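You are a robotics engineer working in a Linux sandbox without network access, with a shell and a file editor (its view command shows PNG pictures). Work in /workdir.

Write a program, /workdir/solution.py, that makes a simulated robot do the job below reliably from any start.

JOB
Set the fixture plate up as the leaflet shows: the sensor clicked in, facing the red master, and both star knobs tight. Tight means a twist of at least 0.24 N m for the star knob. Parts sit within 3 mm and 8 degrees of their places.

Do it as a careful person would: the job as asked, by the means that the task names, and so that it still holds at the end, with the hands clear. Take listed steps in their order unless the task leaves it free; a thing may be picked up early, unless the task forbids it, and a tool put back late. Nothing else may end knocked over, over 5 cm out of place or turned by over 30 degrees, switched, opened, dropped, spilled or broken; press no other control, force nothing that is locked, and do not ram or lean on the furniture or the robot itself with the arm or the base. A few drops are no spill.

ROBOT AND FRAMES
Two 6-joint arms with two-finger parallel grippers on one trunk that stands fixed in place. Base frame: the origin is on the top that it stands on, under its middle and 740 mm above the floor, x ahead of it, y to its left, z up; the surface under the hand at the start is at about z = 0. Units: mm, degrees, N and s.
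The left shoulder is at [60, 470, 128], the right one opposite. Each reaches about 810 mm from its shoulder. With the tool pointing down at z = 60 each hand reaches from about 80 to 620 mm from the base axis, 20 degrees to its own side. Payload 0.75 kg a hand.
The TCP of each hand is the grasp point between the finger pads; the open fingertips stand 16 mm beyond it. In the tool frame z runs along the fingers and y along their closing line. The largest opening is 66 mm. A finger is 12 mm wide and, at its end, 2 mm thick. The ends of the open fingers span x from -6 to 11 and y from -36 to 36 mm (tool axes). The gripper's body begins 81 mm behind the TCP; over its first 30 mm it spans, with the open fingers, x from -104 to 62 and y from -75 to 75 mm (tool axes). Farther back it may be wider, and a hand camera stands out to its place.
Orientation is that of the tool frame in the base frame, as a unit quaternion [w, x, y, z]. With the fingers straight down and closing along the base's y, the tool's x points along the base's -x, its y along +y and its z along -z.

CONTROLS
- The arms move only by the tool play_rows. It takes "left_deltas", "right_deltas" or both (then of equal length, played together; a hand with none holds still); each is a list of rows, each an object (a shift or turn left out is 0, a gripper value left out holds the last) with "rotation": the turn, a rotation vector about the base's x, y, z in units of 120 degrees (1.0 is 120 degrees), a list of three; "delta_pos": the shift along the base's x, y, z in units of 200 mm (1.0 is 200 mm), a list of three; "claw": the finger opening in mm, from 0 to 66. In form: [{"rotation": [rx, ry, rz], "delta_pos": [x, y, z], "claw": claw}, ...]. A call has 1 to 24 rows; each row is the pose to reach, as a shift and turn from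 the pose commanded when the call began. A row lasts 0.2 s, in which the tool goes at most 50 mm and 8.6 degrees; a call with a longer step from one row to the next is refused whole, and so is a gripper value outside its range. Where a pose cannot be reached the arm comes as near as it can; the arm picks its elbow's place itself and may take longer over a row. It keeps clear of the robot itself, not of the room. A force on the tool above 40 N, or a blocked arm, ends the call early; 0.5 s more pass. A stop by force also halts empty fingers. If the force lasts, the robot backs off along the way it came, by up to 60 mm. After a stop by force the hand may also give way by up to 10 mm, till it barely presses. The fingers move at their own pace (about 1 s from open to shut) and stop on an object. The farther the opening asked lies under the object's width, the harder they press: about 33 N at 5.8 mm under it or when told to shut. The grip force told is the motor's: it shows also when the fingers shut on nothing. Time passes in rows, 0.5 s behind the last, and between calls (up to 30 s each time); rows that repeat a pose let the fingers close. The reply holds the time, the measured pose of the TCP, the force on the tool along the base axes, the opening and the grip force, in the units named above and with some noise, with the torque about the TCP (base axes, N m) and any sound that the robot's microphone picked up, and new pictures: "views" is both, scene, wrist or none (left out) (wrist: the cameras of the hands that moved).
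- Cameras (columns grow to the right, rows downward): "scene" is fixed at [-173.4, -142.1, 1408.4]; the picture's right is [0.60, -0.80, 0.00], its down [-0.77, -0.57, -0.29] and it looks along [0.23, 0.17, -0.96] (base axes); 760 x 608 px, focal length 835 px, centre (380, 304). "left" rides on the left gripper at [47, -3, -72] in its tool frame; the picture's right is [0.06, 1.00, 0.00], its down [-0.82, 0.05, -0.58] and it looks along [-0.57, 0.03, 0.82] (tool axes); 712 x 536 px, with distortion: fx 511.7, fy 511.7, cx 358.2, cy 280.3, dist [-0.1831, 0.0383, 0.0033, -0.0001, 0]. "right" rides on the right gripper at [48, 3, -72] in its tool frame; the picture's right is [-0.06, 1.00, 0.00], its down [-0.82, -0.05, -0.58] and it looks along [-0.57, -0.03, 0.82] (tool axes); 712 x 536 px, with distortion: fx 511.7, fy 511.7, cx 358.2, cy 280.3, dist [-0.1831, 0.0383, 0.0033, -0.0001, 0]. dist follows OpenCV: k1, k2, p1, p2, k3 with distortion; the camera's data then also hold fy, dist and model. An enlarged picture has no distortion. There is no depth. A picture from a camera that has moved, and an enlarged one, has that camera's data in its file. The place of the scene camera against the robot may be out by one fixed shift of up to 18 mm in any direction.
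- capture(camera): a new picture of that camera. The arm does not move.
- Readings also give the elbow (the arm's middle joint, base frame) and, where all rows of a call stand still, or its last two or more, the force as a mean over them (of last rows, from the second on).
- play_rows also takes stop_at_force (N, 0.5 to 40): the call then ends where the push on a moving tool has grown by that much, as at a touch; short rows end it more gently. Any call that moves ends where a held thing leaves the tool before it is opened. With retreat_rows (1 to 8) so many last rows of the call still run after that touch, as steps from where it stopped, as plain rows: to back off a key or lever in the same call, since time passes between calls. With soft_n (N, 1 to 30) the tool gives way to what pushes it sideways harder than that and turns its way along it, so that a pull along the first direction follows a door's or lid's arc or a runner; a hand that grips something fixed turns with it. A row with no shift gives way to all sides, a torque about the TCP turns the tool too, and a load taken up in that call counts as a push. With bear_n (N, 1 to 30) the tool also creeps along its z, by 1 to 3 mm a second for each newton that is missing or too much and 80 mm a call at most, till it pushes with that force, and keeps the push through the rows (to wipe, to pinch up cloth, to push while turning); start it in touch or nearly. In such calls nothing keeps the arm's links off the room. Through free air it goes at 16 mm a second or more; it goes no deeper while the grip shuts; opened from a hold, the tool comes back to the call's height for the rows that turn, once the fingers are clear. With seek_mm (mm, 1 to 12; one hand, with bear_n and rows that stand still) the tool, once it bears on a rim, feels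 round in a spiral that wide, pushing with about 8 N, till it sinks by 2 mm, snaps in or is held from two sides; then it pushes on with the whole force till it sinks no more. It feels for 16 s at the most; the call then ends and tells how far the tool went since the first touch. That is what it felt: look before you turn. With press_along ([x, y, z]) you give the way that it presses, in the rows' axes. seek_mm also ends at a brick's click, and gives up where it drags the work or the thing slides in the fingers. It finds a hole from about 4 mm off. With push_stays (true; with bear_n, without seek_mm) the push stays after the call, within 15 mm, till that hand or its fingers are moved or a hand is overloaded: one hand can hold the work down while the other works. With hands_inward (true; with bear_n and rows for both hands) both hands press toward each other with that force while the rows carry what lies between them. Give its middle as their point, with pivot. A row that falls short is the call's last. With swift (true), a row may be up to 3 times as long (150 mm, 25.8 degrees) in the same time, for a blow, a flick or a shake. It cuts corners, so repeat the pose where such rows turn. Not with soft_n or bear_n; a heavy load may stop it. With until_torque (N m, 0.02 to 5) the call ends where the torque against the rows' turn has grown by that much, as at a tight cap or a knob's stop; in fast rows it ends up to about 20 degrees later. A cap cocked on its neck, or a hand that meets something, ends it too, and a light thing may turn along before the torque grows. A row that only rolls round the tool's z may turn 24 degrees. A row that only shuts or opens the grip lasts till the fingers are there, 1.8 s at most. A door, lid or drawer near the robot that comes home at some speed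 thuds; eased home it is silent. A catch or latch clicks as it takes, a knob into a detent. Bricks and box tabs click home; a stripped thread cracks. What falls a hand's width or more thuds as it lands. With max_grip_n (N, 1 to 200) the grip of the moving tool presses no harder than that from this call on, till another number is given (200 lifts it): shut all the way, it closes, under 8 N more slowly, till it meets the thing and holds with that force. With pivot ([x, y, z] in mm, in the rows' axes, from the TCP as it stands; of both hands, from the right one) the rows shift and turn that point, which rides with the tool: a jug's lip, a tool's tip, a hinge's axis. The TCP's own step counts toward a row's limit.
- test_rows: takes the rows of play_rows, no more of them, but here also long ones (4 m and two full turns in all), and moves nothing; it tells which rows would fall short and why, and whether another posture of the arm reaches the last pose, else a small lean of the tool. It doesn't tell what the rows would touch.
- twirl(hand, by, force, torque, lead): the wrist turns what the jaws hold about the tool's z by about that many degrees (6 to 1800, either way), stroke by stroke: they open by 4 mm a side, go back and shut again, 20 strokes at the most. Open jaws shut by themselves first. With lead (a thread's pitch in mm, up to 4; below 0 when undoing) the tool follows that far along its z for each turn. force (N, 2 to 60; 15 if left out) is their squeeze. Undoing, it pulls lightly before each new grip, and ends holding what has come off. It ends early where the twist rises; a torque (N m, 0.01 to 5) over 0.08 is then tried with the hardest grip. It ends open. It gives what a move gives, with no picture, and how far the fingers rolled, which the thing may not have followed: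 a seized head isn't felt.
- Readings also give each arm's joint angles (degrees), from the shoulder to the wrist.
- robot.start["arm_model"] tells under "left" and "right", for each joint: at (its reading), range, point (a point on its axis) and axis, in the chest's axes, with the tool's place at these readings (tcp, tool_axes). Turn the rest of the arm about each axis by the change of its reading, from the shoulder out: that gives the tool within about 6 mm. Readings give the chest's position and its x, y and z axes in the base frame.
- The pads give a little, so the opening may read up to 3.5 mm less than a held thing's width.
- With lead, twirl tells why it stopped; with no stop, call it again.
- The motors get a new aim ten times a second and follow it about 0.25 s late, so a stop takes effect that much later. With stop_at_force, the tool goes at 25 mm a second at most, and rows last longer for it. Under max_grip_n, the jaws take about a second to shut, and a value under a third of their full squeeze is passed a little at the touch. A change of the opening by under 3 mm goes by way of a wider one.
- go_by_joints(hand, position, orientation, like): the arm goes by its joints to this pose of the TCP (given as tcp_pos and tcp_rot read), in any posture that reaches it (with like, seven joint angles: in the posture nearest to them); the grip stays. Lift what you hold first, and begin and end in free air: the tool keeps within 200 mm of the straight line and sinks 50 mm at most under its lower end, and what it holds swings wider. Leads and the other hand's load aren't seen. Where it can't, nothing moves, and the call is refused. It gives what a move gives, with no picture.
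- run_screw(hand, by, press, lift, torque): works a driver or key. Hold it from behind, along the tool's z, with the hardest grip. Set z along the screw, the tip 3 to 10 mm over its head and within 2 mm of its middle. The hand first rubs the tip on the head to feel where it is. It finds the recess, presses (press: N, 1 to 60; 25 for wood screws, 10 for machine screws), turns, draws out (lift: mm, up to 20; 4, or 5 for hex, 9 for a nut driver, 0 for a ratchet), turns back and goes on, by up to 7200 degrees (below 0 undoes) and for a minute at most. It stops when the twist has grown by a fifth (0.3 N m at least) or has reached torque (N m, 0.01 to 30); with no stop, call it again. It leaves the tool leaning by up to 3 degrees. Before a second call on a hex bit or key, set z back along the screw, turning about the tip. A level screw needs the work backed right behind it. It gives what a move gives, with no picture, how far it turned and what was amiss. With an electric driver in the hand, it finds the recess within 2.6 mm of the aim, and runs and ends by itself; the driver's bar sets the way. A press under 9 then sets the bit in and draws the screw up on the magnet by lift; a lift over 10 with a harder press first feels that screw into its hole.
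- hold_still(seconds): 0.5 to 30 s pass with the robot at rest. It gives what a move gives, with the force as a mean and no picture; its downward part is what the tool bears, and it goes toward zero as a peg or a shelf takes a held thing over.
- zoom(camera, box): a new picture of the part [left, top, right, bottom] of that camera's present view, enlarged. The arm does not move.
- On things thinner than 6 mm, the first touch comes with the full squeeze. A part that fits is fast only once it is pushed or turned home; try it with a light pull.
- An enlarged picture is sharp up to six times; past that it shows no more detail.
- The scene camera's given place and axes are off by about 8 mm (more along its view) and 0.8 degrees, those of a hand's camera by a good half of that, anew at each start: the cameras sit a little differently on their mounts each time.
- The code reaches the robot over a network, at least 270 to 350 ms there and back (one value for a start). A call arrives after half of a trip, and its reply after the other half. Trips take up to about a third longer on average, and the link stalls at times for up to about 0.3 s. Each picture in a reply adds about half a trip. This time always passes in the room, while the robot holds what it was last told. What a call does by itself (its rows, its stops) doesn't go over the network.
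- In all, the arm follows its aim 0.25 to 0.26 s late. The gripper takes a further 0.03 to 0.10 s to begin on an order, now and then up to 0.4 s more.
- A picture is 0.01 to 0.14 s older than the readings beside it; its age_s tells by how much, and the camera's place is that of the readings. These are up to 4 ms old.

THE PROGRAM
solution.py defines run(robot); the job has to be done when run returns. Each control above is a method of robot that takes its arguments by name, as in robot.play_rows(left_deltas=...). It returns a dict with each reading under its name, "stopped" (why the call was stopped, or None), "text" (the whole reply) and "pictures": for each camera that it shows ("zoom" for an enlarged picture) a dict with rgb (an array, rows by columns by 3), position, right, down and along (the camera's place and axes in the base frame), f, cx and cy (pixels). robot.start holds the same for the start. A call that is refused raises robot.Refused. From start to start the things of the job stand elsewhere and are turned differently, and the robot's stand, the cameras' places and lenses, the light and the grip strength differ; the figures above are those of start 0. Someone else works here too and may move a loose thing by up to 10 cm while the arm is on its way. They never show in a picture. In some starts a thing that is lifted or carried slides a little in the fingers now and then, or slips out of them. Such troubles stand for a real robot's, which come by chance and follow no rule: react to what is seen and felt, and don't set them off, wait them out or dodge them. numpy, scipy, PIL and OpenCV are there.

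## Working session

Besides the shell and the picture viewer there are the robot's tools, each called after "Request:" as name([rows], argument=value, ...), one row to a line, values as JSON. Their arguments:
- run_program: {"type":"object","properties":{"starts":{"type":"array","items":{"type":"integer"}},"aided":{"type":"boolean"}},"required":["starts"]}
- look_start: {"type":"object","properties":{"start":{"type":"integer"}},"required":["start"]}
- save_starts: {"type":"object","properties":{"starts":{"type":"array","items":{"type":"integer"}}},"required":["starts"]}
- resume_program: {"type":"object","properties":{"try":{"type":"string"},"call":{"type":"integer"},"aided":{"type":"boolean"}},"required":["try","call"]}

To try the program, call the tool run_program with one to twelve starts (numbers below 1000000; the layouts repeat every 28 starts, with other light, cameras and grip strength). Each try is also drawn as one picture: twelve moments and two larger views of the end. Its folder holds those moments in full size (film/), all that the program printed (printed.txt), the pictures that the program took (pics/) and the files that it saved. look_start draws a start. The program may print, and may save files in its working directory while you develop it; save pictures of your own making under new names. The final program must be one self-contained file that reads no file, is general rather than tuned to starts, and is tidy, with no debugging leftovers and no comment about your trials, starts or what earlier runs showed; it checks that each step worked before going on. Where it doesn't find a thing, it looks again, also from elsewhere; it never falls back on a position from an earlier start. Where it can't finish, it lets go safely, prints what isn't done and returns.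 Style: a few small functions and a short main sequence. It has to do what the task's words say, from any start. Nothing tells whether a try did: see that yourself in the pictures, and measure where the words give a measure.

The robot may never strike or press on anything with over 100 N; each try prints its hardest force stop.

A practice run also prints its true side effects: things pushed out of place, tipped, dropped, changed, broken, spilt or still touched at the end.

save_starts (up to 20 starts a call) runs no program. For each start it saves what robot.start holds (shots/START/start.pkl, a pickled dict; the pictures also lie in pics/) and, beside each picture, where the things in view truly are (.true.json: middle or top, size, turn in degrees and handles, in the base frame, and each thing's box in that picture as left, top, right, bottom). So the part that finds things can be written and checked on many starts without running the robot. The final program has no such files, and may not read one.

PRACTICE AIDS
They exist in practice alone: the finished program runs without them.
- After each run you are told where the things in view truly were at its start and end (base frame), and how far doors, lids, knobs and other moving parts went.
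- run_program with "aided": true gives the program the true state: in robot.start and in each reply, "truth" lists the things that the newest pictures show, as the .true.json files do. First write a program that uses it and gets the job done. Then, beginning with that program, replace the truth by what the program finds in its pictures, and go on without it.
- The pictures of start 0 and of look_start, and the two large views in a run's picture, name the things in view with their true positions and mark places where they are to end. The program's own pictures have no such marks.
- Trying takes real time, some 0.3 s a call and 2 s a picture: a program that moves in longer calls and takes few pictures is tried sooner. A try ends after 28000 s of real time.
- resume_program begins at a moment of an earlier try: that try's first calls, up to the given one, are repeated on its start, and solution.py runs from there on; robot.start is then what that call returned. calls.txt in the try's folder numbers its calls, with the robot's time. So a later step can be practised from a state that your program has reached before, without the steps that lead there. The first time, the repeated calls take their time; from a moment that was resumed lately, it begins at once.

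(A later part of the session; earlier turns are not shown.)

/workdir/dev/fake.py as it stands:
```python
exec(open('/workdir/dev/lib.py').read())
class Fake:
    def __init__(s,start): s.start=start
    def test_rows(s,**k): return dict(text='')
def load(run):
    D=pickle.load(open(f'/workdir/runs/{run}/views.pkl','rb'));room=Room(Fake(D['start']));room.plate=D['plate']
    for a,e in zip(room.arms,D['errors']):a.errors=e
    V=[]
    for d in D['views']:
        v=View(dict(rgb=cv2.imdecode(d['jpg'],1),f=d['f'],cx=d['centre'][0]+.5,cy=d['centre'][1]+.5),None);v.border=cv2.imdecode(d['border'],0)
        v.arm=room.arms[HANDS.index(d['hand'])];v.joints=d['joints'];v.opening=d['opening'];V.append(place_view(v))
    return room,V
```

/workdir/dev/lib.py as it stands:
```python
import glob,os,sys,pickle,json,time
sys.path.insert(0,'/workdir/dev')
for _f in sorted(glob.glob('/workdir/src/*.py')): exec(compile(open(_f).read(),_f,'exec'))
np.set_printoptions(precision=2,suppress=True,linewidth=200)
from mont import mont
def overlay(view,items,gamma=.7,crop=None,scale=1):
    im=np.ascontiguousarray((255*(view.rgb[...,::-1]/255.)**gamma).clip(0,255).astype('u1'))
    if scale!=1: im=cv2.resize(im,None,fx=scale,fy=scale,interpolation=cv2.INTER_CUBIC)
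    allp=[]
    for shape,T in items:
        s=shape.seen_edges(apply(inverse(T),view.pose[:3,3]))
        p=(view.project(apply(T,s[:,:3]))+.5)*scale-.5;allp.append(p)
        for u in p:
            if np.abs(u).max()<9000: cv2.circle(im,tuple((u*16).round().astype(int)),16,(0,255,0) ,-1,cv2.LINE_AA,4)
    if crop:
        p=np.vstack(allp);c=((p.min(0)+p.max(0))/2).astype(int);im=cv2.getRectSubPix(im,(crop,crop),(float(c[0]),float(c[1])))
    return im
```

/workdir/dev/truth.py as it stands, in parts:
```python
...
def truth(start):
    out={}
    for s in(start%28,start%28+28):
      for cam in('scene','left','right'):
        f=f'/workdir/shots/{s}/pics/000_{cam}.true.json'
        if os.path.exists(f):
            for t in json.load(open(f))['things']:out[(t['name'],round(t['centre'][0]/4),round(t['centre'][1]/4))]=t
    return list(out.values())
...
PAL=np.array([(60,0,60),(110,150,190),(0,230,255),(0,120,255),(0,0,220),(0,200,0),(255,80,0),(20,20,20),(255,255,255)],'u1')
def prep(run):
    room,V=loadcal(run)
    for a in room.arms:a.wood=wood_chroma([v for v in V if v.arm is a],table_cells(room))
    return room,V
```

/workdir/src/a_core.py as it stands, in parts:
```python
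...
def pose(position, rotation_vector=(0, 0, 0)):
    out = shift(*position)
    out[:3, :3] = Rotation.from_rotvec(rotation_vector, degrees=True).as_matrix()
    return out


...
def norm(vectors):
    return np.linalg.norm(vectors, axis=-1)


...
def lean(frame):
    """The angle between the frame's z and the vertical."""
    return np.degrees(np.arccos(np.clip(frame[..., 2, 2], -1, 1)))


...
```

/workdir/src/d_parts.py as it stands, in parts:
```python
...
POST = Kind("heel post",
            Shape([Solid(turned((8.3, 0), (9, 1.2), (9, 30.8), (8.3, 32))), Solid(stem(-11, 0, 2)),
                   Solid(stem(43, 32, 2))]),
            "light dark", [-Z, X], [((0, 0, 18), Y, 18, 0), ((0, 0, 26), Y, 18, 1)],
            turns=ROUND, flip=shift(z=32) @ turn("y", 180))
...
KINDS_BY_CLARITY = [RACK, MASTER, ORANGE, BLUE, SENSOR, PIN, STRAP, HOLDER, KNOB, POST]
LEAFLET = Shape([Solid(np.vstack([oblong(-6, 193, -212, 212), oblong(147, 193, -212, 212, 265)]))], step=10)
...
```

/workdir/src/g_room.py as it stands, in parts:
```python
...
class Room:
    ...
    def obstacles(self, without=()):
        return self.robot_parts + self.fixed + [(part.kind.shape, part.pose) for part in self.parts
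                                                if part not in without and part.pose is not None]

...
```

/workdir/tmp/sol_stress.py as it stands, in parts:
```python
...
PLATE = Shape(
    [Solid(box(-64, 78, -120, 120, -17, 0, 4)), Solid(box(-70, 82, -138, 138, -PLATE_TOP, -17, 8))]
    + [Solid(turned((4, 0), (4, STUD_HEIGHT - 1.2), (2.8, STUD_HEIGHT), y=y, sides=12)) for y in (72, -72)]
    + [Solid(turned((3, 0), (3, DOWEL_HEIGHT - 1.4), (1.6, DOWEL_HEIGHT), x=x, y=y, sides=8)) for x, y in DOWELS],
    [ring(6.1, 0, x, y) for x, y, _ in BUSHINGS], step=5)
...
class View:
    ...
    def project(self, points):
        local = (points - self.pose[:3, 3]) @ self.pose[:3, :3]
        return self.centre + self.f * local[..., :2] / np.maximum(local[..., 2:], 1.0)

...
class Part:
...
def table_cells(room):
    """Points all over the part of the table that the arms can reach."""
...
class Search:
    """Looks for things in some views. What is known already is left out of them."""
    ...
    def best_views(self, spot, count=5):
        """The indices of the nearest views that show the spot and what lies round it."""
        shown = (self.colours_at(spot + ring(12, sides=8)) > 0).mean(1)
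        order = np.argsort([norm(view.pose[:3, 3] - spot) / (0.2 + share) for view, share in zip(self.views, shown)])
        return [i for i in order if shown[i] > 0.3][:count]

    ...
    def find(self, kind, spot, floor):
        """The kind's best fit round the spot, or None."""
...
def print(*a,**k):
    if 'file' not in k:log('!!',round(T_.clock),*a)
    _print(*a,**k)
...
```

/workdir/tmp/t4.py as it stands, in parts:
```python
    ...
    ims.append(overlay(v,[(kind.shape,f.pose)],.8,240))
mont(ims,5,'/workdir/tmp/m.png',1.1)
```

```bash
cd /workdir; cat dev/lg.sh; grep -n -i "blocked\|stopped in" runs/028_start*/log.txt | grep -v torque | cut -c1-260 | head -20; grep -n -i "thud" runs/028_start*/log.txt | cut -c1-200 | head
```

```text
#!/bin/bash
# lg.sh run from to [width]: log lines between two sim times
awk -v a=$2 -v b=$3 '/^==|^!!/{t=$2} /^  [0-9]+ /{t=$1} t+0>=a && t+0<=b' /workdir/runs/$1/log.txt | grep -vE "alike|  may True" | sed "s/; the commanded pose is now the measured one//g; s/stops so far.*//; s/play_rows //; s/ None $//; s/'//g; s/stopped in row [0-9]* ([a-z]* hand): //g; s/the [a-z]* tool went since.*//" | cut -c1-${4:-170}
runs/028_start146/log.txt:62:  554 play_rows {'bear_n': 12, 'seek_mm': 3} [0.2 0.1 -1.2] [-0.4 0.3 0.3] F [-0.5 1.5 -0.4] w 33.00 q6 -57.87 stopped in row 4 (left hand): it sank and bears again, or is held from two sides; the commanded pose is now the measured
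runs/028_start146/log.txt:190:  1111 play_rows {'bear_n': 20, 'seek_mm': 3} [-0.5 -0.8 -0.9] [2.9 -1.9 -0.0] F [-0.4 1.0 3.2] w 27.30 q6 -25.06 stopped in row 4 (right hand): it sank and bears again, or is held from two sides; the commanded pose is now the mea
runs/028_start148/log.txt:176:  1087 play_rows {'bear_n': 12, 'seek_mm': 3} [0.2 -0.8 0.4] [-0.5 0.0 -0.1] F [1.0 -3.6 5.4] w 16.80 q6 20.52 stopped in row 4 (left hand): it sank and bears again, or is held from two sides; the commanded pose is now the measure
runs/028_start153/log.txt:248:  1364 play_rows {'bear_n': 12, 'seek_mm': 3} [0.8 1.2 -0.7] [-0.8 0.3 -0.2] F [-0.5 -1.3 2.5] w 21.90 q6 -40.94 stopped in row 4 (right hand): it sank and bears again, or is held from two sides; the commanded pose is now the meas
runs/028_start154/log.txt:26:  415 play_rows {'bear_n': 12, 'seek_mm': 3} [-0.2 0.3 -2.4] [-2.2 -1.1 0.0] F [2.9 -3.9 5.4] w 14.40 q6 32.81 stopped in row 4 (left hand): it sank and bears again, or is held from two sides; the commanded pose is now the measured
runs/028_start154/log.txt:174:  1022 play_rows {'bear_n': 12, 'seek_mm': 3} [0.0 0.8 -1.2] [1.3 -1.2 0.1] F [2.0 3.1 4.2] w 16.40 q6 -31.31 stopped in row 4 (right hand): it sank and bears again, or is held from two sides; the commanded pose is now the measure
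runs/028_start154/log.txt:206:  1171 play_rows {'bear_n': 20, 'seek_mm': 3} [-1.2 -1.7 -0.9] [4.2 -2.8 1.1] F [-0.6 0.2 1.8] w 27.40 q6 -26.41 stopped in row 4 (right hand): it sank and bears again, or is held from two sides; the commanded pose is now the meas
runs/028_start157/log.txt:81:  770 play_rows {'bear_n': 12, 'seek_mm': 3} [-0.0 0.6 -1.4] [0.8 0.6 0.1] F [-1.4 -3.3 0.8] w 14.60 q6 83.02 stopped in row 4 (right hand): it sank and bears again, or is held from two sides; the commanded pose is now the measured
runs/028_start168/log.txt:2:  330 play_rows {} F [-0.1 1.5 -0.4] w 65.80 q6 125.07 stopped in row 11 (left hand): the arm was blocked; the commanded pose is now the measured one left hand out of reach, approached as far as the arm can: row 10 (row 10: the arm 
runs/028_start168/log.txt:3:!! 330 Looking round: the left arm was stopped: stopped in row 11 (left hand): the arm was blocked; the commanded pose is now the measured one.
runs/028_start168/log.txt:282:  1945 play_rows {'bear_n': 12, 'seek_mm': 3} [0.3 0.6 0.0] [0.7 0.1 -0.0] F [-0.4 -2.5 1.0] w 21.30 q6 154.42 stopped in row 4 (right hand): it sank and bears again, or is held from two sides; the commanded pose is now the measur
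runs/028_start170/log.txt:141:  861 play_rows {'bear_n': 12, 'seek_mm': 3} [-0.4 -0.5 0.3] [0.3 0.3 0.2] F [-3.5 3.0 0.8] w 33.10 q6 -53.08 stopped in row 4 (left hand): it sank and bears again, or is held from two sides; the commanded pose is now the measured
runs/028_start170/log.txt:278:  1446 play_rows {'bear_n': 12, 'seek_mm': 3} [-0.1 0.4 0.6] [1.6 -0.5 -0.1] F [-0.8 -0.8 3.0] w 21.60 q6 148.84 stopped in row 4 (right hand): it sank and bears again, or is held from two sides; the commanded pose is now the meas
runs/028_start175/log.txt:88:  764 play_rows {'bear_n': 12, 'seek_mm': 3} [0.2 0.7 -0.9] [0.5 0.9 -0.0] F [-1.8 -3.6 1.4] w 14.30 q6 81.95 stopped in row 4 (right hand): it sank and bears again, or is held from two sides; the commanded pose is now the measured
runs/028_start175/log.txt:173:  1089 play_rows {'bear_n': 12, 'seek_mm': 3} [0.2 0.4 -0.0] [-1.8 -0.4 -0.1] F [-1.9 1.6 1.8] w 23.30 q6 -145.98 stopped in row 4 (left hand): it sank and bears again, or is held from two sides; the commanded pose is now the meas
runs/028_start175/log.txt:235:  1450 play_rows {'bear_n': 20, 'seek_mm': 3} [-1.7 -1.3 -1.5] [1.7 -0.1 0.1] F [0.1 0.2 0.6] w 27.50 q6 151.76 stopped in row 4 (right hand): it sank and bears again, or is held from two sides; the commanded pose is now the measu
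runs/028_start183/log.txt:49:  505 play_rows {'bear_n': 12, 'seek_mm': 3} [-0.1 -0.3 0.7] [-1.4 -0.3 0.2] F [-0.9 2.6 -0.6] w 14.30 q6 27.48 stopped in row 4 (left hand): it sank and bears again, or is held from two sides; the commanded pose is now the measure
runs/028_start183/log.txt:133:  805 play_rows {'bear_n': 12, 'seek_mm': 3} [0.3 -0.2 -0.3] [-0.4 -0.1 0.4] F [0.6 -1.9 6.5] w 23.30 q6 29.99 stopped in row 4 (left hand): it sank and bears again, or is held from two sides; the commanded pose is now the measure
runs/028_start183/log.txt:215:  1147 play_rows {'bear_n': 12, 'seek_mm': 3} [-0.8 -0.2 -0.3] [0.3 -0.4 -0.0] F [2.4 4.8 6.4] w 21.80 q6 -22.27 stopped in row 4 (right hand): it sank and bears again, or is held from two sides; the commanded pose is now the meas
runs/028_start183/log.txt:233:  1203 play_rows {'bear_n': 12, 'seek_mm': 3} [0.1 0.1 -0.0] [2.3 -0.7 0.2] F [-2.0 -5.2 -0.4] w 21.20 q6 154.21 stopped in row 4 (right hand): it sank and bears again, or is held from two sides; the commanded pose is now the meas
```

```bash
cd /workdir; cat dev/trace.py
```

```text
import pickle,time,re,traceback,sys
np.set_printoptions(precision=1,suppress=True,linewidth=200)
class T_: log=None;n=0;ctx=[];room=None;clock=0;calls=0;goal=None;views=[]
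def _f(a):
    if isinstance(a,np.ndarray):return '['+' '.join(f'{x:.1f}' for x in a.ravel())+']'
    if isinstance(a,float):return f'{a:.2f}'
    if isinstance(a,str) and '\n' in a:return ' | '.join(l for l in a.split('\n') if not re.match(r'(left_|right_|chest|clock|(left|right) joints allow)',l))
    return str(a)
def save_view(view,items=()):
    T_.n+=1;cv2.imwrite(f'v{T_.n:03d}.png',np.ascontiguousarray(view.rgb[...,::-1]))
    pickle.dump(dict(pose=view.pose,f=view.f,centre=view.centre,blind=cv2.imencode('.png',view.blind)[1],wood=view.arm.wood,tool=view.arm.tool,opening=view.opening,
        items=[(next((k.name for k in KINDS_BY_CLARITY if k.shape is sh),'plate'),T) for sh,T in items]),open(f'v{T_.n:03d}.pkl','wb'))
    return T_.n
def log(*a,view=None,items=()):
    if T_.log is None:T_.log=open('log.txt','w')
    s=' '.join(map(_f,a))
    if view is not None:s+=f' #{save_view(view,items)}'
    print(s,file=T_.log,flush=True)
def safely(f_,/,*a,**k):
    try:f_(*a,**k)
    except Exception as e:log('TRACE ERROR',repr(e))
def wrapf(name,before=None,after=None,owner=None):
    f=getattr(owner,name) if owner else globals()[name]
    def g(*a,**k):
        T_.ctx.append(name)
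        try:
            if before:safely(before,*a,**k)
            r=f(*a,**k)
            if after:safely(after,r,*a,**k)
            return r
        finally:T_.ctx.pop()
    setattr(owner,name,g) if owner else globals().__setitem__(name,g)
def state(room):
    seats=[s for st in STEPS for k,s in st]
    return dict(plate=room.plate,errors=[a.errors for a in room.arms],wood=[a.wood for a in room.arms],joints=[a.joints for a in room.arms],leaf=next((at for sh,at in room.fixed if sh is LEAFLET),None),
        parts=[(p.kind.name,p.pose,None if p.seat is None else next(i for i,s in enumerate(seats) if s is p.seat)) for p in room.parts])
def dump(room,views,name):
    pickle.dump(dict(state(room),start=dict(room.arms[0].robot.start),
      views=[dict(jpg=cv2.imencode('.png',v.rgb)[1],hand=v.arm.hand,joints=v.joints,opening=v.opening,f=v.f,centre=v.centre,border=cv2.imencode('.png',v.border)[1]) for v in views]),open(name,'wb'))
def _call(r,arm,control,**k):
    T_.clock=r.get('clock',0);T_.calls+=1;force=np.array(r[arm.hand+'_contact_force']);c=T_.ctx[-2] if len(T_.ctx)>1 else ''
    opts={a:b for a,b in k.items() if not a.endswith('deltas') and a not in('press_along','views','hand')}
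    rel=difference(arm.tool,T_.goal) if T_.goal is not None else ()
    if opts or r['stopped'] or 'heard' in r['text'] or 'out of reach' in r['text']:log(' ',round(T_.clock),control,opts,*rel,'F',force,*(['T',float(r[arm.hand+'_ft_torque'][2])] if 'turn_knob' in T_.ctx else []),'w',arm.width,'q6',arm.joints[5],r['stopped'],r['text'])
wrapf('call',after=_call,owner=Arm)
def _pr(r,arm,readings,*a,**k):
    if not k:
        by,spin=difference(arm.read,readings[-1])
        if norm(by)>30 or norm(spin)>6:log('  short',by,spin,arm.joints,r['text'])
wrapf('play_readings',after=_pr,owner=Arm)
def _fc(r,shape,start,strays,view,*a,**k):
    c=T_.ctx[-2];at=T_.goal if c=='plate_in' and T_.goal is not None else start@shift(*shape.middle)
    log(' ',c,r.score,r.samples,*difference(r.pose@inverse(start)@at,at),view=view,items=[(shape,r.pose)])
wrapf('fit_close',after=_fc)
def _fe(r,shape,start,views,*a,**k):
    c=T_.ctx[-2] if len(T_.ctx)>1 else ''
    if c=='sight':log('   alike',r.score)
    if c=='find_where_lost':log('   lost?',r.score,r.samples)
    if c=='check_step':T_.chk.append(f'{r.score:.2f}/{r.samples}')
wrapf('fit_edges',after=_fe)
def _cs(*a):T_.chk=[]
wrapf('check_step',before=_cs,after=lambda r,*a:log('check',*T_.chk))
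for n in('sight','measure_load','plate_in','check_seated'):wrapf(n)
def _co(room,m):
    T_.goal=None;log('==',round(T_.clock),m.part.kind.name,m.arm.hand,'final' if m.final else 'STOP',m.cost,m.start[:3,3],round(lean(m.start)),'>',m.end[:3,3],round(lean(m.end)),'tilt',round(180-lean(m.start@m.hold)),round(180-lean(m.end@m.hold)),'w',m.width)
wrapf('carry_out',before=_co)
def _lu(r,*a):T_.goal=r
def _lu0(room,m):T_.goal=m.end@m.hold
wrapf('line_up',before=_lu0,after=_lu)
wrapf('withdraw',before=lambda *a:setattr(T_,'wd',[]),after=lambda r,arm,s,w:log('  withdraw',max(T_.wd),*difference(arm.tool,moved(s,w))[:1]))
wrapf('play',after=lambda r,arm,tools,*a,**k:T_.ctx[-2:-1]==['withdraw'] and T_.wd.append(round(float(norm((arm.tool-tools[-1])[:2,3])),1)),owner=Arm)
wrapf('creep',after=lambda r,arm,goal,*a,**k:log('  creep',*difference(arm.tool,goal)))
wrapf('take',after=lambda r,room,m:log('  took',m.arm.width,m.arm.load.width))
wrapf('may_go_to',after=lambda r,a,T,o:log('  may',r,round(180-lean(T)),round(heading(T)),T[:3,3],o),owner=Arm);wrapf('start_thread');wrapf('turn_knob');wrapf('drag_clear',before=lambda *a:log('drag_clear'));wrapf('tighten');wrapf('find_where_lost');wrapf('bend_elbow',after=lambda r,a:log('bent',a.joints),owner=Arm);wrapf('put_aside',before=lambda *a:log('put_aside'))
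T_.ni=0;T_.ns=0
def _id0(room,views,cells):
    T_.ni+=1;T_.miss=room.missing();T_.t=time.process_time();dump(room,views,'views.pkl' if T_.ni==1 else f'views{T_.ni}.pkl')
def _id(r,room,views,cells):
    log('identify',T_.ni,round(T_.clock),len(views),'views',round(time.process_time()-T_.t),'s',*[p.kind.name.split()[-1]+(' NONE' if p.pose is None else f'{_f(p.middle)}{lean(p.pose):.0f}') for p in T_.miss])
wrapf('identify',before=_id0,after=_id)
def _bm(room,*a):
    T_.ns+=1;pickle.dump(state(room),open(f's{T_.ns:02d}.pkl','wb'))
wrapf('best_move',before=_bm)
_print=print
def print(*a,**k):
    if 'file' not in k:log('!!',round(T_.clock),*a)
    _print(*a,**k)
_run=run
def run(robot):
    t=time.time()
    try:_run(robot)
    except Exception:log(traceback.format_exc().replace('\n','\r'));raise
    finally:log('end',round(T_.clock),'s sim',T_.calls,'calls',round(time.time()-t),'s real',round(time.process_time()),'cpu')
```

```bash
cd /workdir; head -n 30 runs/028_start168/log.txt | cut -c1-900; echo; for s in 168 214 148 187; do echo == $s; grep -E "^!!|^==|^identify|drag|put_aside" runs/028_start$s/log.txt | cut -c1-170 | grep -B2 -A3 '^!!' ; done
```

```text
identify 1 259 44 views 61 s pin[180.0 31.3 12.0]0 pin[431.2 115.3 12.0]0 pin[314.8 324.6 12.0]0 locator[379.0 227.9 12.0]0 locator[445.2 -48.7 12.0]0 locator[479.9 77.4 12.0]0 locator[418.8 310.0 12.0]0 holder[237.1 492.2 13.7]0 sensor[269.7 431.8 17.0]1 post[226.5 58.6 27.0]0 post NONE master[226.8 -364.7 26.0]0 strap[203.3 -161.7 6.0]0 strap[98.8 -112.4 6.0]0 knob[273.2 -186.5 12.0]0 knob[485.8 -263.1 12.0]0 rack[245.6 288.8 8.5]0
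  330 play_rows {} F [-0.1 1.5 -0.4] w 65.80 q6 125.07 stopped in row 11 (left hand): the arm was blocked; the commanded pose is now the measured one left hand out of reach, approached as far as the arm can: row 10 (row 10: the arm would meet the robot's body; short by 19.0 mm and 1.0 degrees) | stops so far: 1 | stopped in row 11 (left hand): the arm was blocked; the commanded pose is now the measured one
!! 330 Looking round: the left arm was stopped: stopped in row 11 (left hand): the arm was blocked; the commanded pose is now the measured one.
identify 2 392 64 views 19 s post NONE
== 392 rest pin right final 2.42 [180.0 31.3 12.0] 0 > [308.0 -46.7 32.0] 0 tilt 0 0 w 16
  sight 0.62 62 [0.3 0.0 0.1] [0.1 0.3 0.1] #1
  sight 0.65 62 [0.4 -0.2 -0.3] [0.0 0.1 0.4] #2
  creep [0.2 0.6 -2.1] [-0.7 0.4 0.1]
  withdraw 2.60 [0.2 0.5 -0.3]
  took 14.40 14.40
  measure_load 0.59 32 [0.8 -0.5 0.7] [0.1 0.0 -0.0] #3
  plate_in 0.63 274 [0.0 0.2 0.0] [-0.1 0.0 -0.0] #4
  creep [0.0 -0.5 0.5] [0.7 -0.6 0.4]
  476 play_rows {'bear_n': 4} [0.0 -0.2 0.5] [1.3 -1.0 0.4] F [-0.4 -0.1 15.6] w 14.40 q6 -26.58 None stops so far: 1
  478 play_rows {'bear_n': 12} [0.0 -0.2 0.6] [1.3 -1.0 0.4] F [-1.5 -0.9 15.5] w 14.40 q6 -26.58 None stops so far: 1
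  withdraw 4.10 [0.8 0.1 -0.7]
  plate_in 0.71 439 [0.1 0.3 0.3] [-0.1 -0.0 -0.0] #5
  check_seated 0.64 62 [0.3 -0.3 0.3] [-0.9 -0.1 0.0] #6
== 488 rest pin left final 3.03 [431.2 115.3 12.0] 0 > [333.3 36.9 32.0] 0 tilt 0 0 w 16
  sight 0.48 62 [0.8 0.2 -0.3] [-0.2 -0.6 -0.5] #7
  sight 0.56 62 [-0.2 -0.1 -0.3] [0.2 -0.5 0.2] #8
  creep [0.9 -0.1 -3.1] [0.8 0.5 -0.2]
  withdraw 1.60 [0.4 -1.1 1.4]
  took 14.60 14.60
  measure_load 0.61 36 [0.4 0.5 -1.1] [0.9 0.5 -0.0] #9
  plate_in 0.68 195 [0.2 0.3 -0.3] [-0.1 0.2 0.0] #10
  creep [-0.1 0.3 -0.5] [-0.0 -0.1 -0.1]
  547 play_rows {'bear_n': 4} [0.2 0.2 1.0] [-0.3 -0.3 -0.2] F [0.4 -1.4 10.0] w 14.60 q6 5.88 None stops so far: 1
  550 play_rows {'bear_n': 12} [0.1 0.2 1.0] [-0.4 -0.4 -0.2] F [0.5 -0.3 11.3] w 14.60 q6 5.86 None stops so far: 1
  withdraw 5.80 [-0.5 -2.0 -0.3]

== 168
identify 1 259 44 views 61 s pin[180.0 31.3 12.0]0 pin[431.2 115.3 12.0]0 pin[314.8 324.6 12.0]0 locator[379.0 227.9 12.0]0 locator[445.2 -48.7 12.0]0 locator[479.9 77.4 
!! 330 Looking round: the left arm was stopped: stopped in row 11 (left hand): the arm was blocked; the commanded pose is now the measured one.
identify 2 392 64 views 19 s post NONE
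== 392 rest pin right final 2.42 [180.0 31.3 12.0] 0 > [308.0 -46.7 32.0] 0 tilt 0 0 w 16
== 488 rest pin left final 3.03 [431.2 115.3 12.0] 0 > [333.3 36.9 32.0] 0 tilt 0 0 w 16
== 559 rest pin left final 3.03 [314.8 324.6 12.0] 0 > [285.3 37.7 32.0] 0 tilt 0 0 w 16
!! 571 Step 1: the rest pin is not seen where it was.
identify 3 598 2 views 1 s pin[327.5 250.7 0.8]83 post NONE
identify 4 722 25 views 9 s post NONE
identify 5 832 46 views 14 s post NONE
--
== 910 blue corner locator left STOP 0.79 [424.5 305.7 0.0] 0 > [185.0 -5.0 0.0] 0 tilt 0 0 w 34
drag_clear
!! 993 Step 1: no arm could bring a rest pin to its seat from where it was.
identify 6 1003 2 views 1 s pin[338.0 251.3 8.0]90 post NONE
identify 7 1121 24 views 6 s post[159.6 332.1 27.0]0
== 1132 rest pin left final 16.31 [338.0 251.3 8.0] 90 > [285.3 37.7 32.0] 0 tilt 45 45 w 16
--
== 1392 blue corner locator right final 2.21 [447.2 -41.9 0.0] 0 > [349.3 -61.8 32.0] 0 tilt 8 8 w 34
== 1488 sensor holder left final 2.68 [237.1 492.2 0.0] 0 > [370.6 -5.6 32.0] 0 tilt 8 8 w 24
!! 1543 Step 3: the sensor holder is not seen in its seat.
identify 8 1562 2 views 0 s holder[371.4 -5.9 45.7]0
== 1576 sensor left final 2.77 [269.9 431.5 -3.6] 1 > [370.6 -5.6 37.0] 0 tilt 8 8 w 24
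== 1641 heel post right final 0.10 [226.5 58.6 11.0] 0 > [307.1 -106.7 32.0] 0 tilt 0 0 w 18
--
== 2139 star knob right STOP 6.10 [485.8 -263.1 0.0] 0 > [110.0 0.0 0.0] 0 tilt 0 0 w 28
== 2206 star knob left final 0.05 [110.8 0.8 0.0] 0 > [309.8 67.3 76.0] 0 tilt 0 0 w 28
!! 2379 The fixture is set up.
== 214
== 912 sensor left final 1.99 [268.1 456.2 0.0] 0 > [314.4 49.4 37.0] 0 tilt 0 0 w 24
== 983 heel post left final 0.05 [73.3 164.2 11.0] 0 > [252.0 151.1 32.0] 0 tilt 0 0 w 18
!! 1008 Step 5: the heel post has left the left hand.
identify 2 1019 2 views 4 s post NONE
identify 3 1038 4 views 8 s post NONE
identify 4 1176 28 views 16 s post[38.0 -23.5 26.2]9
== 1176 heel post left final 0.05 [473.6 312.8 11.0] 0 > [252.0 151.1 32.0] 0 tilt 0 0 w 18
drag_clear
!! 1289 Step 5: the heel post is not seen where it was.
!! 1313 Looking round: the right arm finds no way to [-107.   12.  224.].
identify 5 1334 3 views 1 s post NONE
identify 6 1359 5 views 2 s post[39.0 -22.5 27.0]0
drag_clear
!! 1411 Step 5: the heel post is not seen where it was.
identify 7 1447 2 views 1 s post[30.2 34.0 12.6]97
drag_clear
!! 1447 Step 5: no arm could bring a heel post to its seat from where it was.
identify 8 1506 3 views 3 s post NONE
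identify 9 1539 5 views 2 s post NONE
identify 10 1666 28 views 14 s post NONE
--
== 2152 clamp strap left final 2.62 [370.9 96.1 0.0] 0 > [252.1 121.1 64.0] 0 tilt 0 0 w 22
drag_clear
!! 2253 Step 7: no arm could bring a clamp strap to its seat from where it was.
identify 15 2272 2 views 1 s strap[374.0 -3.3 6.0]0
== 2272 clamp strap right final 2.21 [373.8 -5.3 0.0] 0 > [252.7 -22.9 64.0] 0 tilt 0 0 w 22
== 2354 star knob right final 0.05 [161.7 -166.2 0.0] 0 > [252.7 -22.9 76.0] 0 tilt 0 0 w 28
== 2518 star knob right STOP 6.10 [30.8 -280.2 0.0] 0 > [110.0 0.0 0.0] 0 tilt 0 0 w 28
== 2571 star knob left final 0.05 [110.5 2.5 0.0] 0 > [252.1 121.1 76.0] 0 tilt 0 0 w 28
!! 2738 The fixture is set up.
== 148
!! 242 Looking round: the left arm finds no way to [-85.  70. 237.].
identify 1 277 45 views 42 s pin[213.4 -41.2 12.0]0 pin[321.1 73.6 12.0]0 pin[251.5 57.6 12.0]0 locator[68.8 143.2 12.0]0 locator[178.4 40.2 12.0]0 locator[397.1 386.4 12
== 277 rest pin right final 2.68 [251.5 57.6 12.0] 0 > [293.8 -143.7 32.0] 0 tilt 0 0 w 16
== 375 rest pin right final 3.48 [213.4 -41.2 12.0] 0 > [318.1 -59.8 32.0] 0 tilt 0 0 w 16
--
== 1157 heel post right final 0.05 [140.1 0.1 11.0] 0 > [293.5 -203.7 32.0] 0 tilt 0 0 w 18
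== 1225 master right final 0.05 [395.3 -461.2 0.0] 0 > [294.0 -101.7 44.0] 0 tilt 0 0 w 28
!! 1258 Step 6: the master has left the right hand.
identify 2 1275 2 views 0 s master[398.6 -461.0 44.8]4
== 1275 master right final 0.31 [399.0 -463.0 18.9] 4 > [294.0 -101.7 44.0] 0 tilt 4 0 w 28
!! 1280 Step 6: the master is not seen where it was.
identify 3 1298 2 views 0 s master[398.1 -459.9 26.0]0
== 1298 master right final 0.05 [398.1 -459.9 0.0] 0 > [294.0 -101.7 44.0] 0 tilt 0 0 w 28
== 1369 clamp strap right final 2.09 [98.3 -66.1 0.0] 0 > [293.6 -173.7 64.0] 0 tilt 0 0 w 22
--
== 1503 star knob right final 0.05 [258.3 -408.7 0.0] 0 > [294.3 -29.7 76.0] 0 tilt 0 0 w 28
== 1660 star knob right final 1.71 [173.7 -566.6 0.0] 0 > [293.6 -173.7 76.0] 0 tilt 0 0 w 28
!! 1844 The fixture is set up.
== 187
== 669 rest pin right final 3.03 [88.3 42.7 12.0] 0 > [273.6 -106.7 32.0] 0 tilt 0 0 w 16
== 752 orange corner locator left final 5.06 [60.1 192.4 0.0] 0 > [208.1 -91.9 32.0] 0 tilt 22 22 w 34
!! 777 Step 2: the left arm finds no way to [196. -97.  87.].
put_aside
== 819 orange corner locator right final 2.24 [92.9 64.2 0.0] 0 > [208.1 -91.9 32.0] 0 tilt 8 8 w 34
== 878 blue corner locator right final 1.17 [380.8 -111.5 0.0] 0 > [207.6 -204.9 32.0] 0 tilt 0 0 w 34
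--
== 1456 heel post right final 4.90 [316.5 156.5 11.0] 0 > [248.9 -250.6 32.0] 0 tilt 38 38 w 18
== 1525 master right final 0.23 [126.8 -327.9 0.0] 0 > [249.4 -148.6 44.0] 0 tilt 8 8 w 28
!! 1559 Step 6: the master does not sit in the fingers as it was taken.
put_aside
== 1589 master right final 0.05 [70.6 -260.5 0.0] 0 > [249.4 -148.6 44.0] 0 tilt 0 0 w 28
== 1659 clamp strap right final 2.09 [311.0 -495.8 0.0] 0 > [249.7 -76.6 64.0] 0 tilt 0 0 w 22
--
== 1790 star knob right final 1.34 [210.7 -511.1 0.0] 0 > [249.7 -76.6 76.0] 0 tilt 0 0 w 28
== 1939 star knob right final 2.18 [10.9 -107.4 0.0] 0 > [249.0 -220.6 76.0] 0 tilt 0 0 w 28
!! 2124 The fixture is set up.
```

```bash
cd /workdir; grep -c "blocked" runs/02[0-8]_start*/log.txt | grep -v ":0"; awk '$0 ~ /^ *[0-9]+/' runs/028_start168/calls.txt | sed -n 85,125p | cut -c1-200
```

```text
runs/023_start89/log.txt:1
runs/028_start168/log.txt:2
85 226.5 s play_rows
86 231.7 s play_rows
87 232.8 s play_rows
88 238.3 s play_rows
89 239.4 s play_rows
90 243.2 s play_rows
91 244.2 s play_rows
92 247.7 s play_rows
93 248.8 s play_rows
94 250.6 s play_rows
95 251.7 s play_rows
96 253.7 s play_rows
97 254.8 s play_rows
98 258.2 s play_rows
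99 259.3 s play_rows
100 291.0 s play_rows
101 292.0 s play_rows
102 293.7 s play_rows
103 294.8 s play_rows
104 298.3 s play_rows
105 299.4 s play_rows
106 301.9 s play_rows
107 303.0 s play_rows
108 308.9 s play_rows
109 311.6 s play_rows
110 312.7 s play_rows
111 315.6 s play_rows
112 316.7 s play_rows
113 318.4 s play_rows
114 319.5 s play_rows
115 322.0 s play_rows
116 323.0 s play_rows
117 325.7 s play_rows
118 326.8 s play_rows
119 330.4 s play_rows
120 331.4 s play_rows
121 338.2 s play_rows
122 343.6 s play_rows
123 346.0 s play_rows
124 347.0 s play_rows
125 349.5 s play_rows
```

```bash
cd /workdir; ls dev; grep -h "meet the robot" runs/02[3-8]_start*/log.txt | wc -l; grep -c "meet the robot" runs/02[3-8]_start*/log.txt | grep -v ":0" | tr '\n' ' '; echo; grep -h "^identify 1 " runs/02[2-8]_start*/log.txt | grep -c NONE;  grep "^identify [12] " runs/02[2-8]_start*/log.txt | grep NONE | sed -E 's/ [a-z]+\[[^]]*\][0-9]+//g' | cut -c1-150; cat dev/t_state.py | head -50
```

```text
base0.py
base1.py
build.sh
cal1.py
cal2.py
cal3.py
cal4.py
cal5.py
fake.py
kin0.py
lag.py
lg.sh
lib.py
logger.py
meas.py
meas2.py
meas3.py
meas4.py
meas5.py
meas6.py
mkstate.py
mont.py
photo.py
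r_out.py
r_survey.py
r_try.py
show.py
smoke.py
stress.py
strip.py
t_ba.py
t_ba2.py
t_ba3.py
t_ba4.py
t_cal.py
t_cal2.py
t_col.py
t_find.py
t_leaf.py
t_list.py
t_load.py
t_look.py
t_path.py
t_plan.py
t_play.py
t_show.py
t_state.py
t_why.py
tab.py
trace.py
truth.py
tune.py
vw.py
vz.py
x_drag.py
x_hyst.py
x_knob.py
53
runs/023_start87/log.txt:5 runs/024_start112/log.txt:4 runs/024_start115/log.txt:4 runs/024_start116/log.txt:4 runs/027_start143/log.txt:6 runs/027_start150/log.txt:12 runs/028_start148/log.txt:6 runs/028_start168/log.txt:2 runs/028_start214/log.txt:10 
10
runs/023_start84/log.txt:identify 1 267 46 views 61 s pin NONE
runs/023_start87/log.txt:identify 1 269 47 views 63 s knob NONE
runs/023_start92/log.txt:identify 1 258 46 views 46 s pin NONE
runs/023_start92/log.txt:identify 2 395 68 views 7 s pin NONE
runs/024_start113/log.txt:identify 1 278 45 views 41 s pin NONE
runs/024_start116/log.txt:identify 1 284 47 views 49 s knob NONE
runs/025_start126/log.txt:identify 2 595 2 views 0 s pin NONE
runs/027_start156/log.txt:identify 1 256 45 views 28 s pin NONE
runs/027_start159/log.txt:identify 1 245 44 views 41 s pin NONE
runs/027_start159/log.txt:identify 2 392 66 views 8 s pin NONE
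runs/028_start157/log.txt:identify 1 244 45 views 37 s pin NONE
runs/028_start168/log.txt:identify 1 259 44 views 61 s post NONE
runs/028_start168/log.txt:identify 2 392 64 views 19 s post NONE
runs/028_start187/log.txt:identify 1 268 47 views 44 s pin NONE
runs/028_start187/log.txt:identify 2 393 67 views 11 s pin NONE
runs/028_start214/log.txt:identify 2 1019 2 views 4 s post NONE
exec(open('/workdir/dev/fake.py').read())
def state(run,f):
    D=pickle.load(open(f'/workdir/runs/{run}/views.pkl','rb'));S=pickle.load(open(f,'rb'));room=Room(Fake(D['start']));room.plate=S['plate'];NAME={k.name:k for k in KINDS_BY_CLARITY};seats=[s for st in STEPS for k,s in st]
    for a,e,w,q in zip(room.arms,S['errors'],S['wood'],S['joints']):a.errors=e;a.wood=w;a.joints=q;a.read=chain(a.shoulder,q)[2]
    room.parts=[Part(NAME[n],T,None if i is None else seats[i]) for n,T,i in S['parts']]
    room.fixed=[(PLATE,room.plate)]+([] if S['leaf'] is None else [(LEAFLET,S['leaf'])])
    return room
```

```bash
cd /workdir; cat src/j_colours.py src/e_view.py; cat dev/t_find.py
```

```text
# ---------------------------------------------------------------- colours

COLOURS = ("unknown", "wood", "brass", "orange", "red", "green", "blue", "dark", "light")


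def chroma(rgb):
    """Red and blue against green, as logarithms."""
    logs = np.log(rgb + np.float32(8))
    return logs[..., ::2] - logs[..., 1:2]


def wood_chroma(views, cells):
    """The table's colour as these views have it."""
    samples = []
    for view in views:
        pixels = view.project(cells)
        samples.append(chroma(pick(view.rgb, pixels[view.shows(pixels)])))
    return np.median(np.vstack(samples), 0)


def colour_map(view):
    """For each pixel, its colour as an index into COLOURS."""
    rgb = cv2.GaussianBlur(view.rgb, (3, 3), 0.7)
    red, blue = np.moveaxis(chroma(rgb) - view.arm.wood, -1, 0)
    wood = (np.hypot(red, blue) < 0.08) & (view.blind == 0)
    level = np.median(rgb[..., 1][wood]) if wood.mean() > 0.02 else 130
    grey = blue - red > 0.23
    tests = {"unknown": view.blind > 0,
             "green": (red < -0.45) & (blue < 0.3),
             "blue": blue > 0.5,
             "red": (red > 0.17) & (blue > 0.03),
             "orange": (red > 0.24) & (red > -0.5 * blue),
             "brass": (blue < -0.15) | (blue < 0.03) & (red + blue < -0.17),
             "dark": grey & (rgb[..., 1] < 0.7 * level) | (rgb[..., 1] < 0.25 * level),
             "light": grey}
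    return np.select(list(tests.values()), [COLOURS.index(name) for name in tests], 1).astype(np.uint8)


# ---------------------------------------------------------------- pictures

def pick(image, pixels):
    x, y = np.moveaxis(np.clip(pixels, 0, np.array(image.shape[1::-1]) - 1).round().astype(int), -1, 0)
    return image[y, x]


class View:
    """A picture without distortion, and the pose that its camera had."""

    maps = {}

    def __init__(self, picture, where):
        self.pose, self.f = where, picture["f"]
        self.centre = np.array([picture["cx"], picture["cy"]]) - 0.5
        self.rgb = np.ascontiguousarray(picture["rgb"], np.uint8)
        self.blind = np.zeros(self.rgb.shape[:2], np.uint8)
        if "dist" in picture:
            self.straighten(picture["dist"])
        self.blind[:3] = self.blind[-3:] = self.blind[:, :3] = self.blind[:, -3:] = 1
        self.border = self.blind

    def straighten(self, distortion, margin=(44, 32)):
        key = (self.f, *self.centre, *distortion)
        if key not in self.maps:
            old, new = (np.array([[self.f, 0, x], [0, self.f, y], [0, 0, 1]])
                        for x, y in (self.centre, self.centre + margin))
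            size = tuple(np.array(self.blind.shape[::-1]) + 2 * np.array(margin))
            self.maps[key] = cv2.initUndistortRectifyMap(old, np.array(distortion), None, new, size, cv2.CV_32FC1)
        self.rgb = cv2.remap(self.rgb, *self.maps[key], cv2.INTER_CUBIC, borderMode=cv2.BORDER_REPLICATE)
        self.blind = cv2.remap(self.blind, *self.maps[key], cv2.INTER_NEAREST, borderValue=1)
        self.centre = self.centre + margin

    def colours(self):
        return colour_map(self)

    def project(self, points):
        local = (points - self.pose[:3, 3]) @ self.pose[:3, :3]
        return self.centre + self.f * local[..., :2] / np.maximum(local[..., 2:], 1.0)

    def rays(self, pixels):
        flat = (np.asarray(pixels, float) - self.centre) / self.f
        return np.concatenate([flat, np.ones_like(flat[..., :1])], -1) @ self.pose[:3, :3].T

    def at_height(self, pixels, z):
        rays = self.rays(pixels)
        return self.pose[:3, 3] + rays * ((z - self.pose[2, 3]) / np.minimum(rays[..., 2], -0.02))[..., None]

    def shows(self, pixels):
        return pick(self.blind, pixels) == 0

    def outline(self, shape, where):
        """The shape's silhouette as a mask."""
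        mask = np.zeros_like(self.blind)
        for solid in shape.solids:
            points = apply(where, solid.frame)
            points = points[(points - self.pose[:3, 3]) @ self.pose[:3, 2] > 10]
            if len(points) > 2:
                pixels = self.project(points).clip(-20000, 20000).round().astype(np.int32)
                cv2.fillConvexPoly(mask, cv2.convexHull(pixels), 1)
        return mask

    def nearest_edges(self, pixels, normals, reach):
        """How far along its normal each pixel has a clear edge, and whether it has one."""
        steps = np.arange(-np.ceil(reach) - 2, np.ceil(reach) + 3)
        along = normals[:, None, ::-1] * [1, -1]
        lines = pixels[:, None] + normals[:, None] * steps[:, None]
        profile = np.mean([cv2.remap(self.rgb, (lines + side * along).astype(np.float32), None, cv2.INTER_LINEAR,
                                     borderMode=cv2.BORDER_REPLICATE) for side in (-1.2, 0, 1.2)], 0)
        slope = norm(profile[:, 2:] - profile[:, :-2])
        before, here, after = slope[:, :-2], slope[:, 1:-1], slope[:, 2:]
        strength = here / (norm(profile[:, 2:-2]) * 0.03 + 5)
        offsets = steps[2:-2] + 0.5 * (after - before) / np.maximum(2 * here - before - after, 1e-6)
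        peak = (here >= before) & (here > after) & (strength > 1) & (np.abs(offsets) < reach)
        merit = np.where(peak, np.sqrt(strength) * np.exp(-1.5 * np.minimum(np.abs(offsets / reach), 2) ** 2), 0)
        best = np.arange(len(pixels)), merit.argmax(1)
        return np.where(peak[best], offsets[best], 0), peak[best]


def match_edges(shape, where, view, reach, blockers, slip):
    """For the shape's edge samples in view: the way to the picture's edge in pixels, whether there is one, and
    how that way shrinks with a shift (mm) and a turn (degrees) of the shape and with a slip of the picture."""
    eye = view.pose[:3, 3]
    samples = shape.seen_edges(apply(inverse(where), eye))
    points, directions = apply(where, samples[:, :3]), samples[:, 3:6] @ where[:3, :3].T
    pixels = view.project(points)
    along = view.project(points + 0.1 * directions) - pixels
    depth = (points - eye) @ view.pose[:3, 2]
    keep = view.shows(pixels) & (norm(along) * depth > 0.03 * view.f)
    for other, at in blockers:
        keep &= ~other.hides(apply(inverse(at), points), apply(inverse(at), eye))
    if not keep.any():
        return np.zeros(0), np.zeros(0, bool), np.zeros((0, 6)), np.zeros((0, 2))
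    points, pixels, normals = points[keep], pixels[keep], unit(along[keep, ::-1] * [1, -1])
    offsets, found = view.nearest_edges(pixels + slip, normals, reach)
    rate = np.c_[view.f * normals, -(normals * (pixels - view.centre)).sum(1)] @ view.pose[:3, :3].T
    rate /= depth[keep, None]
    return offsets, found, np.c_[rate, np.radians(np.cross(points - apply(where, shape.middle), rate))], normals


@dataclass
class Fit:
    pose: np.ndarray
    score: float
    samples: int


def fit_edges(shape, start, views, spread, reaches=(8, 5, 3, 2, 1.5, 1.5), axes=np.eye(3), blockers=(), slack=0.0):
    """The pose at which the shape's edges lie best on those of the pictures.

    spread tells how far it may lie from start: three shifts and three turns along the given axes.
    slack tells by how many pixels each picture may be out.
    The score is the share of the shape's edges that the pictures bear out."""
    both = np.kron(np.eye(2), axes)
    slack = np.repeat(np.broadcast_to(slack, len(views)), 2) + 1e-3
    prior = block_diag(both @ np.diag(1 / np.square(spread, dtype=float)) @ both.T, np.diag(slack ** -2))
    centred, change = start @ shift(*shape.middle), np.zeros(len(prior))
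    for reach in reaches:
        where = moved(centred, change[:3], change[3:6]) @ shift(*-shape.middle)
        offsets, found, rates, normals = zip(*(match_edges(shape, where, view, reach, blockers, slip)
                                               for view, slip in zip(views, change[6:].reshape(-1, 2))))
        offsets, found = np.concatenate(offsets), np.concatenate(found)
        rates, step = np.c_[np.vstack(rates), block_diag(*normals)], np.zeros(len(prior))
        for _ in range(4):
            weights = found / (1 + ((offsets - rates @ step) / (0.25 * reach)) ** 2) / (0.7 * reach) ** 2
            step = np.linalg.solve(rates.T @ (rates * weights[:, None]) + prior,
                                   rates.T @ (weights * offsets) - prior @ change)
        change = change + step
    score = (found * np.exp(-0.5 * (offsets - rates @ step) ** 2 / 0.7 ** 2)).sum() / (len(found) + 10)
    return Fit(moved(centred, change[:3], change[3:6]) @ shift(*-shape.middle), score, len(found))
exec(open('dev/truth.py').read())
for run in [RUNS[int(i)] if i.isdigit() and len(i)<2 else i for i in sys.argv[1:]]:
    room,V=prep(run);t=time.time();T=truth(int(run.split('start')[1]))
    room.fixed=[(PLATE,room.plate),(LEAFLET,find_leaflet(Search(V,room.robot_parts+[(PLATE,room.plate)])))]
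    identify(room,V,table_cells(room));print(run,'missing',[p.kind.name for p in room.missing()],round(time.time()-t))
    for p in room.parts:
        ts=[t for t in T if KINDS.get(t['name']) is p.kind]
        if p.pose is None or not ts:continue
        t=min(ts,key=lambda t:norm(p.middle-t['centre']));yaw=wrap(heading(p.pose)-YAW0.get(p.kind,0)-t['yaw'],360/p.kind.turns)
        if norm(p.middle-t['centre'])<40 and (abs(lean(p.pose)-t['tilt'])>2 or abs(yaw)>8 and p.kind.turns<20 or abs(p.middle[2]-t['centre'][2])>2 or t['tilt']>3):print('  ',p.kind.name,(p.middle-t['centre']).round(),'yaw',round(yaw),'lean',round(lean(p.pose)),t['tilt'])
    pickle.dump([(p.kind.name,p.pose) for p in room.parts],open(f'runs/{run}/parts.pkl','wb'))
```

```bash
cd /workdir; cat dev/fake.py; cat dev/t_why.py; cat dev/truth.py
```

```text
exec(open('/workdir/dev/lib.py').read())
class Fake:
    def __init__(s,start): s.start=start
    def test_rows(s,**k): return dict(text='')
def load(run):
    D=pickle.load(open(f'/workdir/runs/{run}/views.pkl','rb'));room=Room(Fake(D['start']));room.plate=D['plate']
    for a,e in zip(room.arms,D['errors']):a.errors=e
    V=[]
    for d in D['views']:
        v=View(dict(rgb=cv2.imdecode(d['jpg'],1),f=d['f'],cx=d['centre'][0]+.5,cy=d['centre'][1]+.5),None);v.border=cv2.imdecode(d['border'],0)
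        v.arm=room.arms[HANDS.index(d['hand'])];v.joints=d['joints'];v.opening=d['opening'];V.append(place_view(v))
    return room,V
exec(open('dev/truth.py').read())
NAME={k.name:k for k in KINDS_BY_CLARITY}
def why(room,part,goals):
    kind=part.kind;poses,widths,_=holds(kind)
    for name,w in [('start',part.pose)]+[('goal',g) for g in goals]:
        ws=w@kind.symmetries;c=grip_costs(room,kind,ws);s=''
        for a in range(2):
            sy,h=np.nonzero(np.isfinite(c[a]))
            if len(h)>400:i=np.random.default_rng(0).choice(len(h),400,replace=False);sy,h=sy[i],h[i]
            cr=crowding_costs(room,part,ws[sy]@poses[h],widths[h]) if len(h) else np.zeros(0)
            ok=np.isfinite(cr);ang=np.degrees(np.arctan2(poses[h[ok],2,0],-poses[h[ok],2,2]))
            s+=f' | {HANDS[a]} {len(h)}->{ok.sum()} '+(f'{ang.min():.0f}..{ang.max():.0f}' if ok.any() else '')
        print('   ',name,w[:3,3].round(),'lean',round(lean(w)),'yaw',round(heading(w)),s)
for run in [RUNS[int(i)] for i in sys.argv[1:]]:
    room,V=prep(run);P=[Part(NAME[n],T) for n,T in pickle.load(open(f'runs/{run}/parts.pkl','rb'))]
    room.fixed=[(PLATE,room.plate),(LEAFLET,find_leaflet(Search(V,[]))),(RACK.shape,P[0].pose)];room.parts=P[1:];loose=P[1:];t=time.time();out=[]
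    for step in STEPS:
        todo=[(k,room.plate@s) for k,s in step]
        for n in range(12):
            if not todo:break
            kind=todo[0][0];ps=[p for p in loose if p.kind is kind];m=best_move(room,ps,[g for k,g in todo if k is kind])
            if m is None or m.cost>30:
                print(run,kind.name,m and m.cost);why(room,ps[0],[g for k,g in todo if k is kind][:1])
                ps[0].pose=todo.pop(0)[1];loose.remove(ps[0]);continue
            m.part.pose=m.end
            if m.final:loose.remove(m.part);todo=[(k,g) for k,g in todo if norm(g[:3,3]-m.end[:3,3])>1]
exec(open('/workdir/dev/fake.py').read())
KINDS={'rest pin':PIN,'heel post':POST,'orange corner locator':ORANGE,'blue corner locator':BLUE,'sensor holder':HOLDER,'part sensor':SENSOR,'setting master':MASTER,'clamp strap':STRAP,'star knob':KNOB,'pin rack':RACK}
YAW0={HOLDER:90,SENSOR:90,MASTER:90}
def truth(start):
    out={}
    for s in(start%28,start%28+28):
      for cam in('scene','left','right'):
        f=f'/workdir/shots/{s}/pics/000_{cam}.true.json'
        if os.path.exists(f):
            for t in json.load(open(f))['things']:out[(t['name'],round(t['centre'][0]/4),round(t['centre'][1]/4))]=t
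    return list(out.values())
def loadcal(run):
    D=pickle.load(open(f'/workdir/runs/{run}/views.pkl','rb'))
    if len(D['errors'][0])<len(NO_ERRORS):
        D['errors']=[np.r_[e,0,0] for e in D['errors']];pickle.dump(D,open(f'/workdir/runs/{run}/views.pkl','wb'))
        room,V=load(run);c=Calibration(room);c.guess=np.r_[room.plate[:2,3],heading(room.plate),D['errors'][0],D['errors'][1]];so=c.solve;c.solve=lambda:0
        for v in V[:24]:c.add(v)
        so();D['errors']=[a.errors for a in room.arms];D['plate']=room.plate;pickle.dump(D,open(f'/workdir/runs/{run}/views.pkl','wb'))
    return load(run)
RUNS=['013_start5','013_start13','014_start0','014_start3','014_start7','014_start30','014_start37','014_start42']
PAL=np.array([(60,0,60),(110,150,190),(0,230,255),(0,120,255),(0,0,220),(0,200,0),(255,80,0),(20,20,20),(255,255,255)],'u1')
def prep(run):
    room,V=loadcal(run)
    for a in room.arms:a.wood=wood_chroma([v for v in V if v.arm is a],table_cells(room))
    return room,V
```

```bash
cd /workdir; export OMP_NUM_THREADS=1 OPENBLAS_NUM_THREADS=1; cat > tmp/t168.py <<'E'
exec(open('dev/truth.py').read())
run='028_start168'
room,V=prep(run)
D=pickle.load(open(f'/workdir/runs/{run}/views2.pkl','rb'));NAME={k.name:k for k in KINDS_BY_CLARITY}
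room.parts=[Part(NAME[n],T) for n,T,i in D['parts']]
room.fixed=[(PLATE,room.plate),(LEAFLET,D['leaf'])]
s=Search(V,room.obstacles());cells=table_cells(room)
spots=list(itertools.islice(s.spots(POST,cells.min(0)[:2]-15,cells.max(0)[:2]+15,0),60))
P=np.array([159.6,332.1,27])
print([(i,sp) for i,sp in enumerate(spots) if norm(sp[:2]-P[:2])<40],len(spots))
print(np.array(spots)[:30].round().tolist())
for sp in spots:
    if norm(sp[:2]-P[:2])<40:
        f=s.find(POST,sp,0);print(sp,f and (f.score,f.pose[:3,3],lean(f.pose)))
ims=[]
for i in s.best_views(P,6):
    v=V[i];x,y=v.project(P).astype(int);cr=lambda im:cv2.resize(cv2.getRectSubPix(im,(130,130),(float(x),float(y))),(260,260),interpolation=cv2.INTER_NEAREST)
    ims.append(np.vstack([cr(np.ascontiguousarray(v.rgb[...,::-1])),cr(PAL[s.maps[i]])]))
cv2.imwrite('tmp/m.png',np.hstack(ims))
E
python3 tmp/t168.py
```

```text
[(2, array([161., 336.,  44.])), (7, array([179., 336.,  20.]))] 11
[[56.0, -3.0, 44.0], [53.0, 15.0, 44.0], [161.0, 336.0, 44.0], [47.0, 30.0, 44.0], [251.0, 390.0, 44.0], [50.0, -21.0, 44.0], [41.0, 45.0, 44.0], [179.0, 336.0, 20.0], [233.0, 393.0, 20.0], [392.0, 129.0, 8.0], [254.0, 360.0, 44.0]]
[161. 336.  44.] (np.float64(0.313482997035022), array([165.93, 335.45,  10.8 ]), np.float64(1.6327985810250332))
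[179. 336.  20.] (np.float64(0.3685501247806936), array([159.92, 331.87,   9.7 ]), np.float64(9.683903612767592))
```

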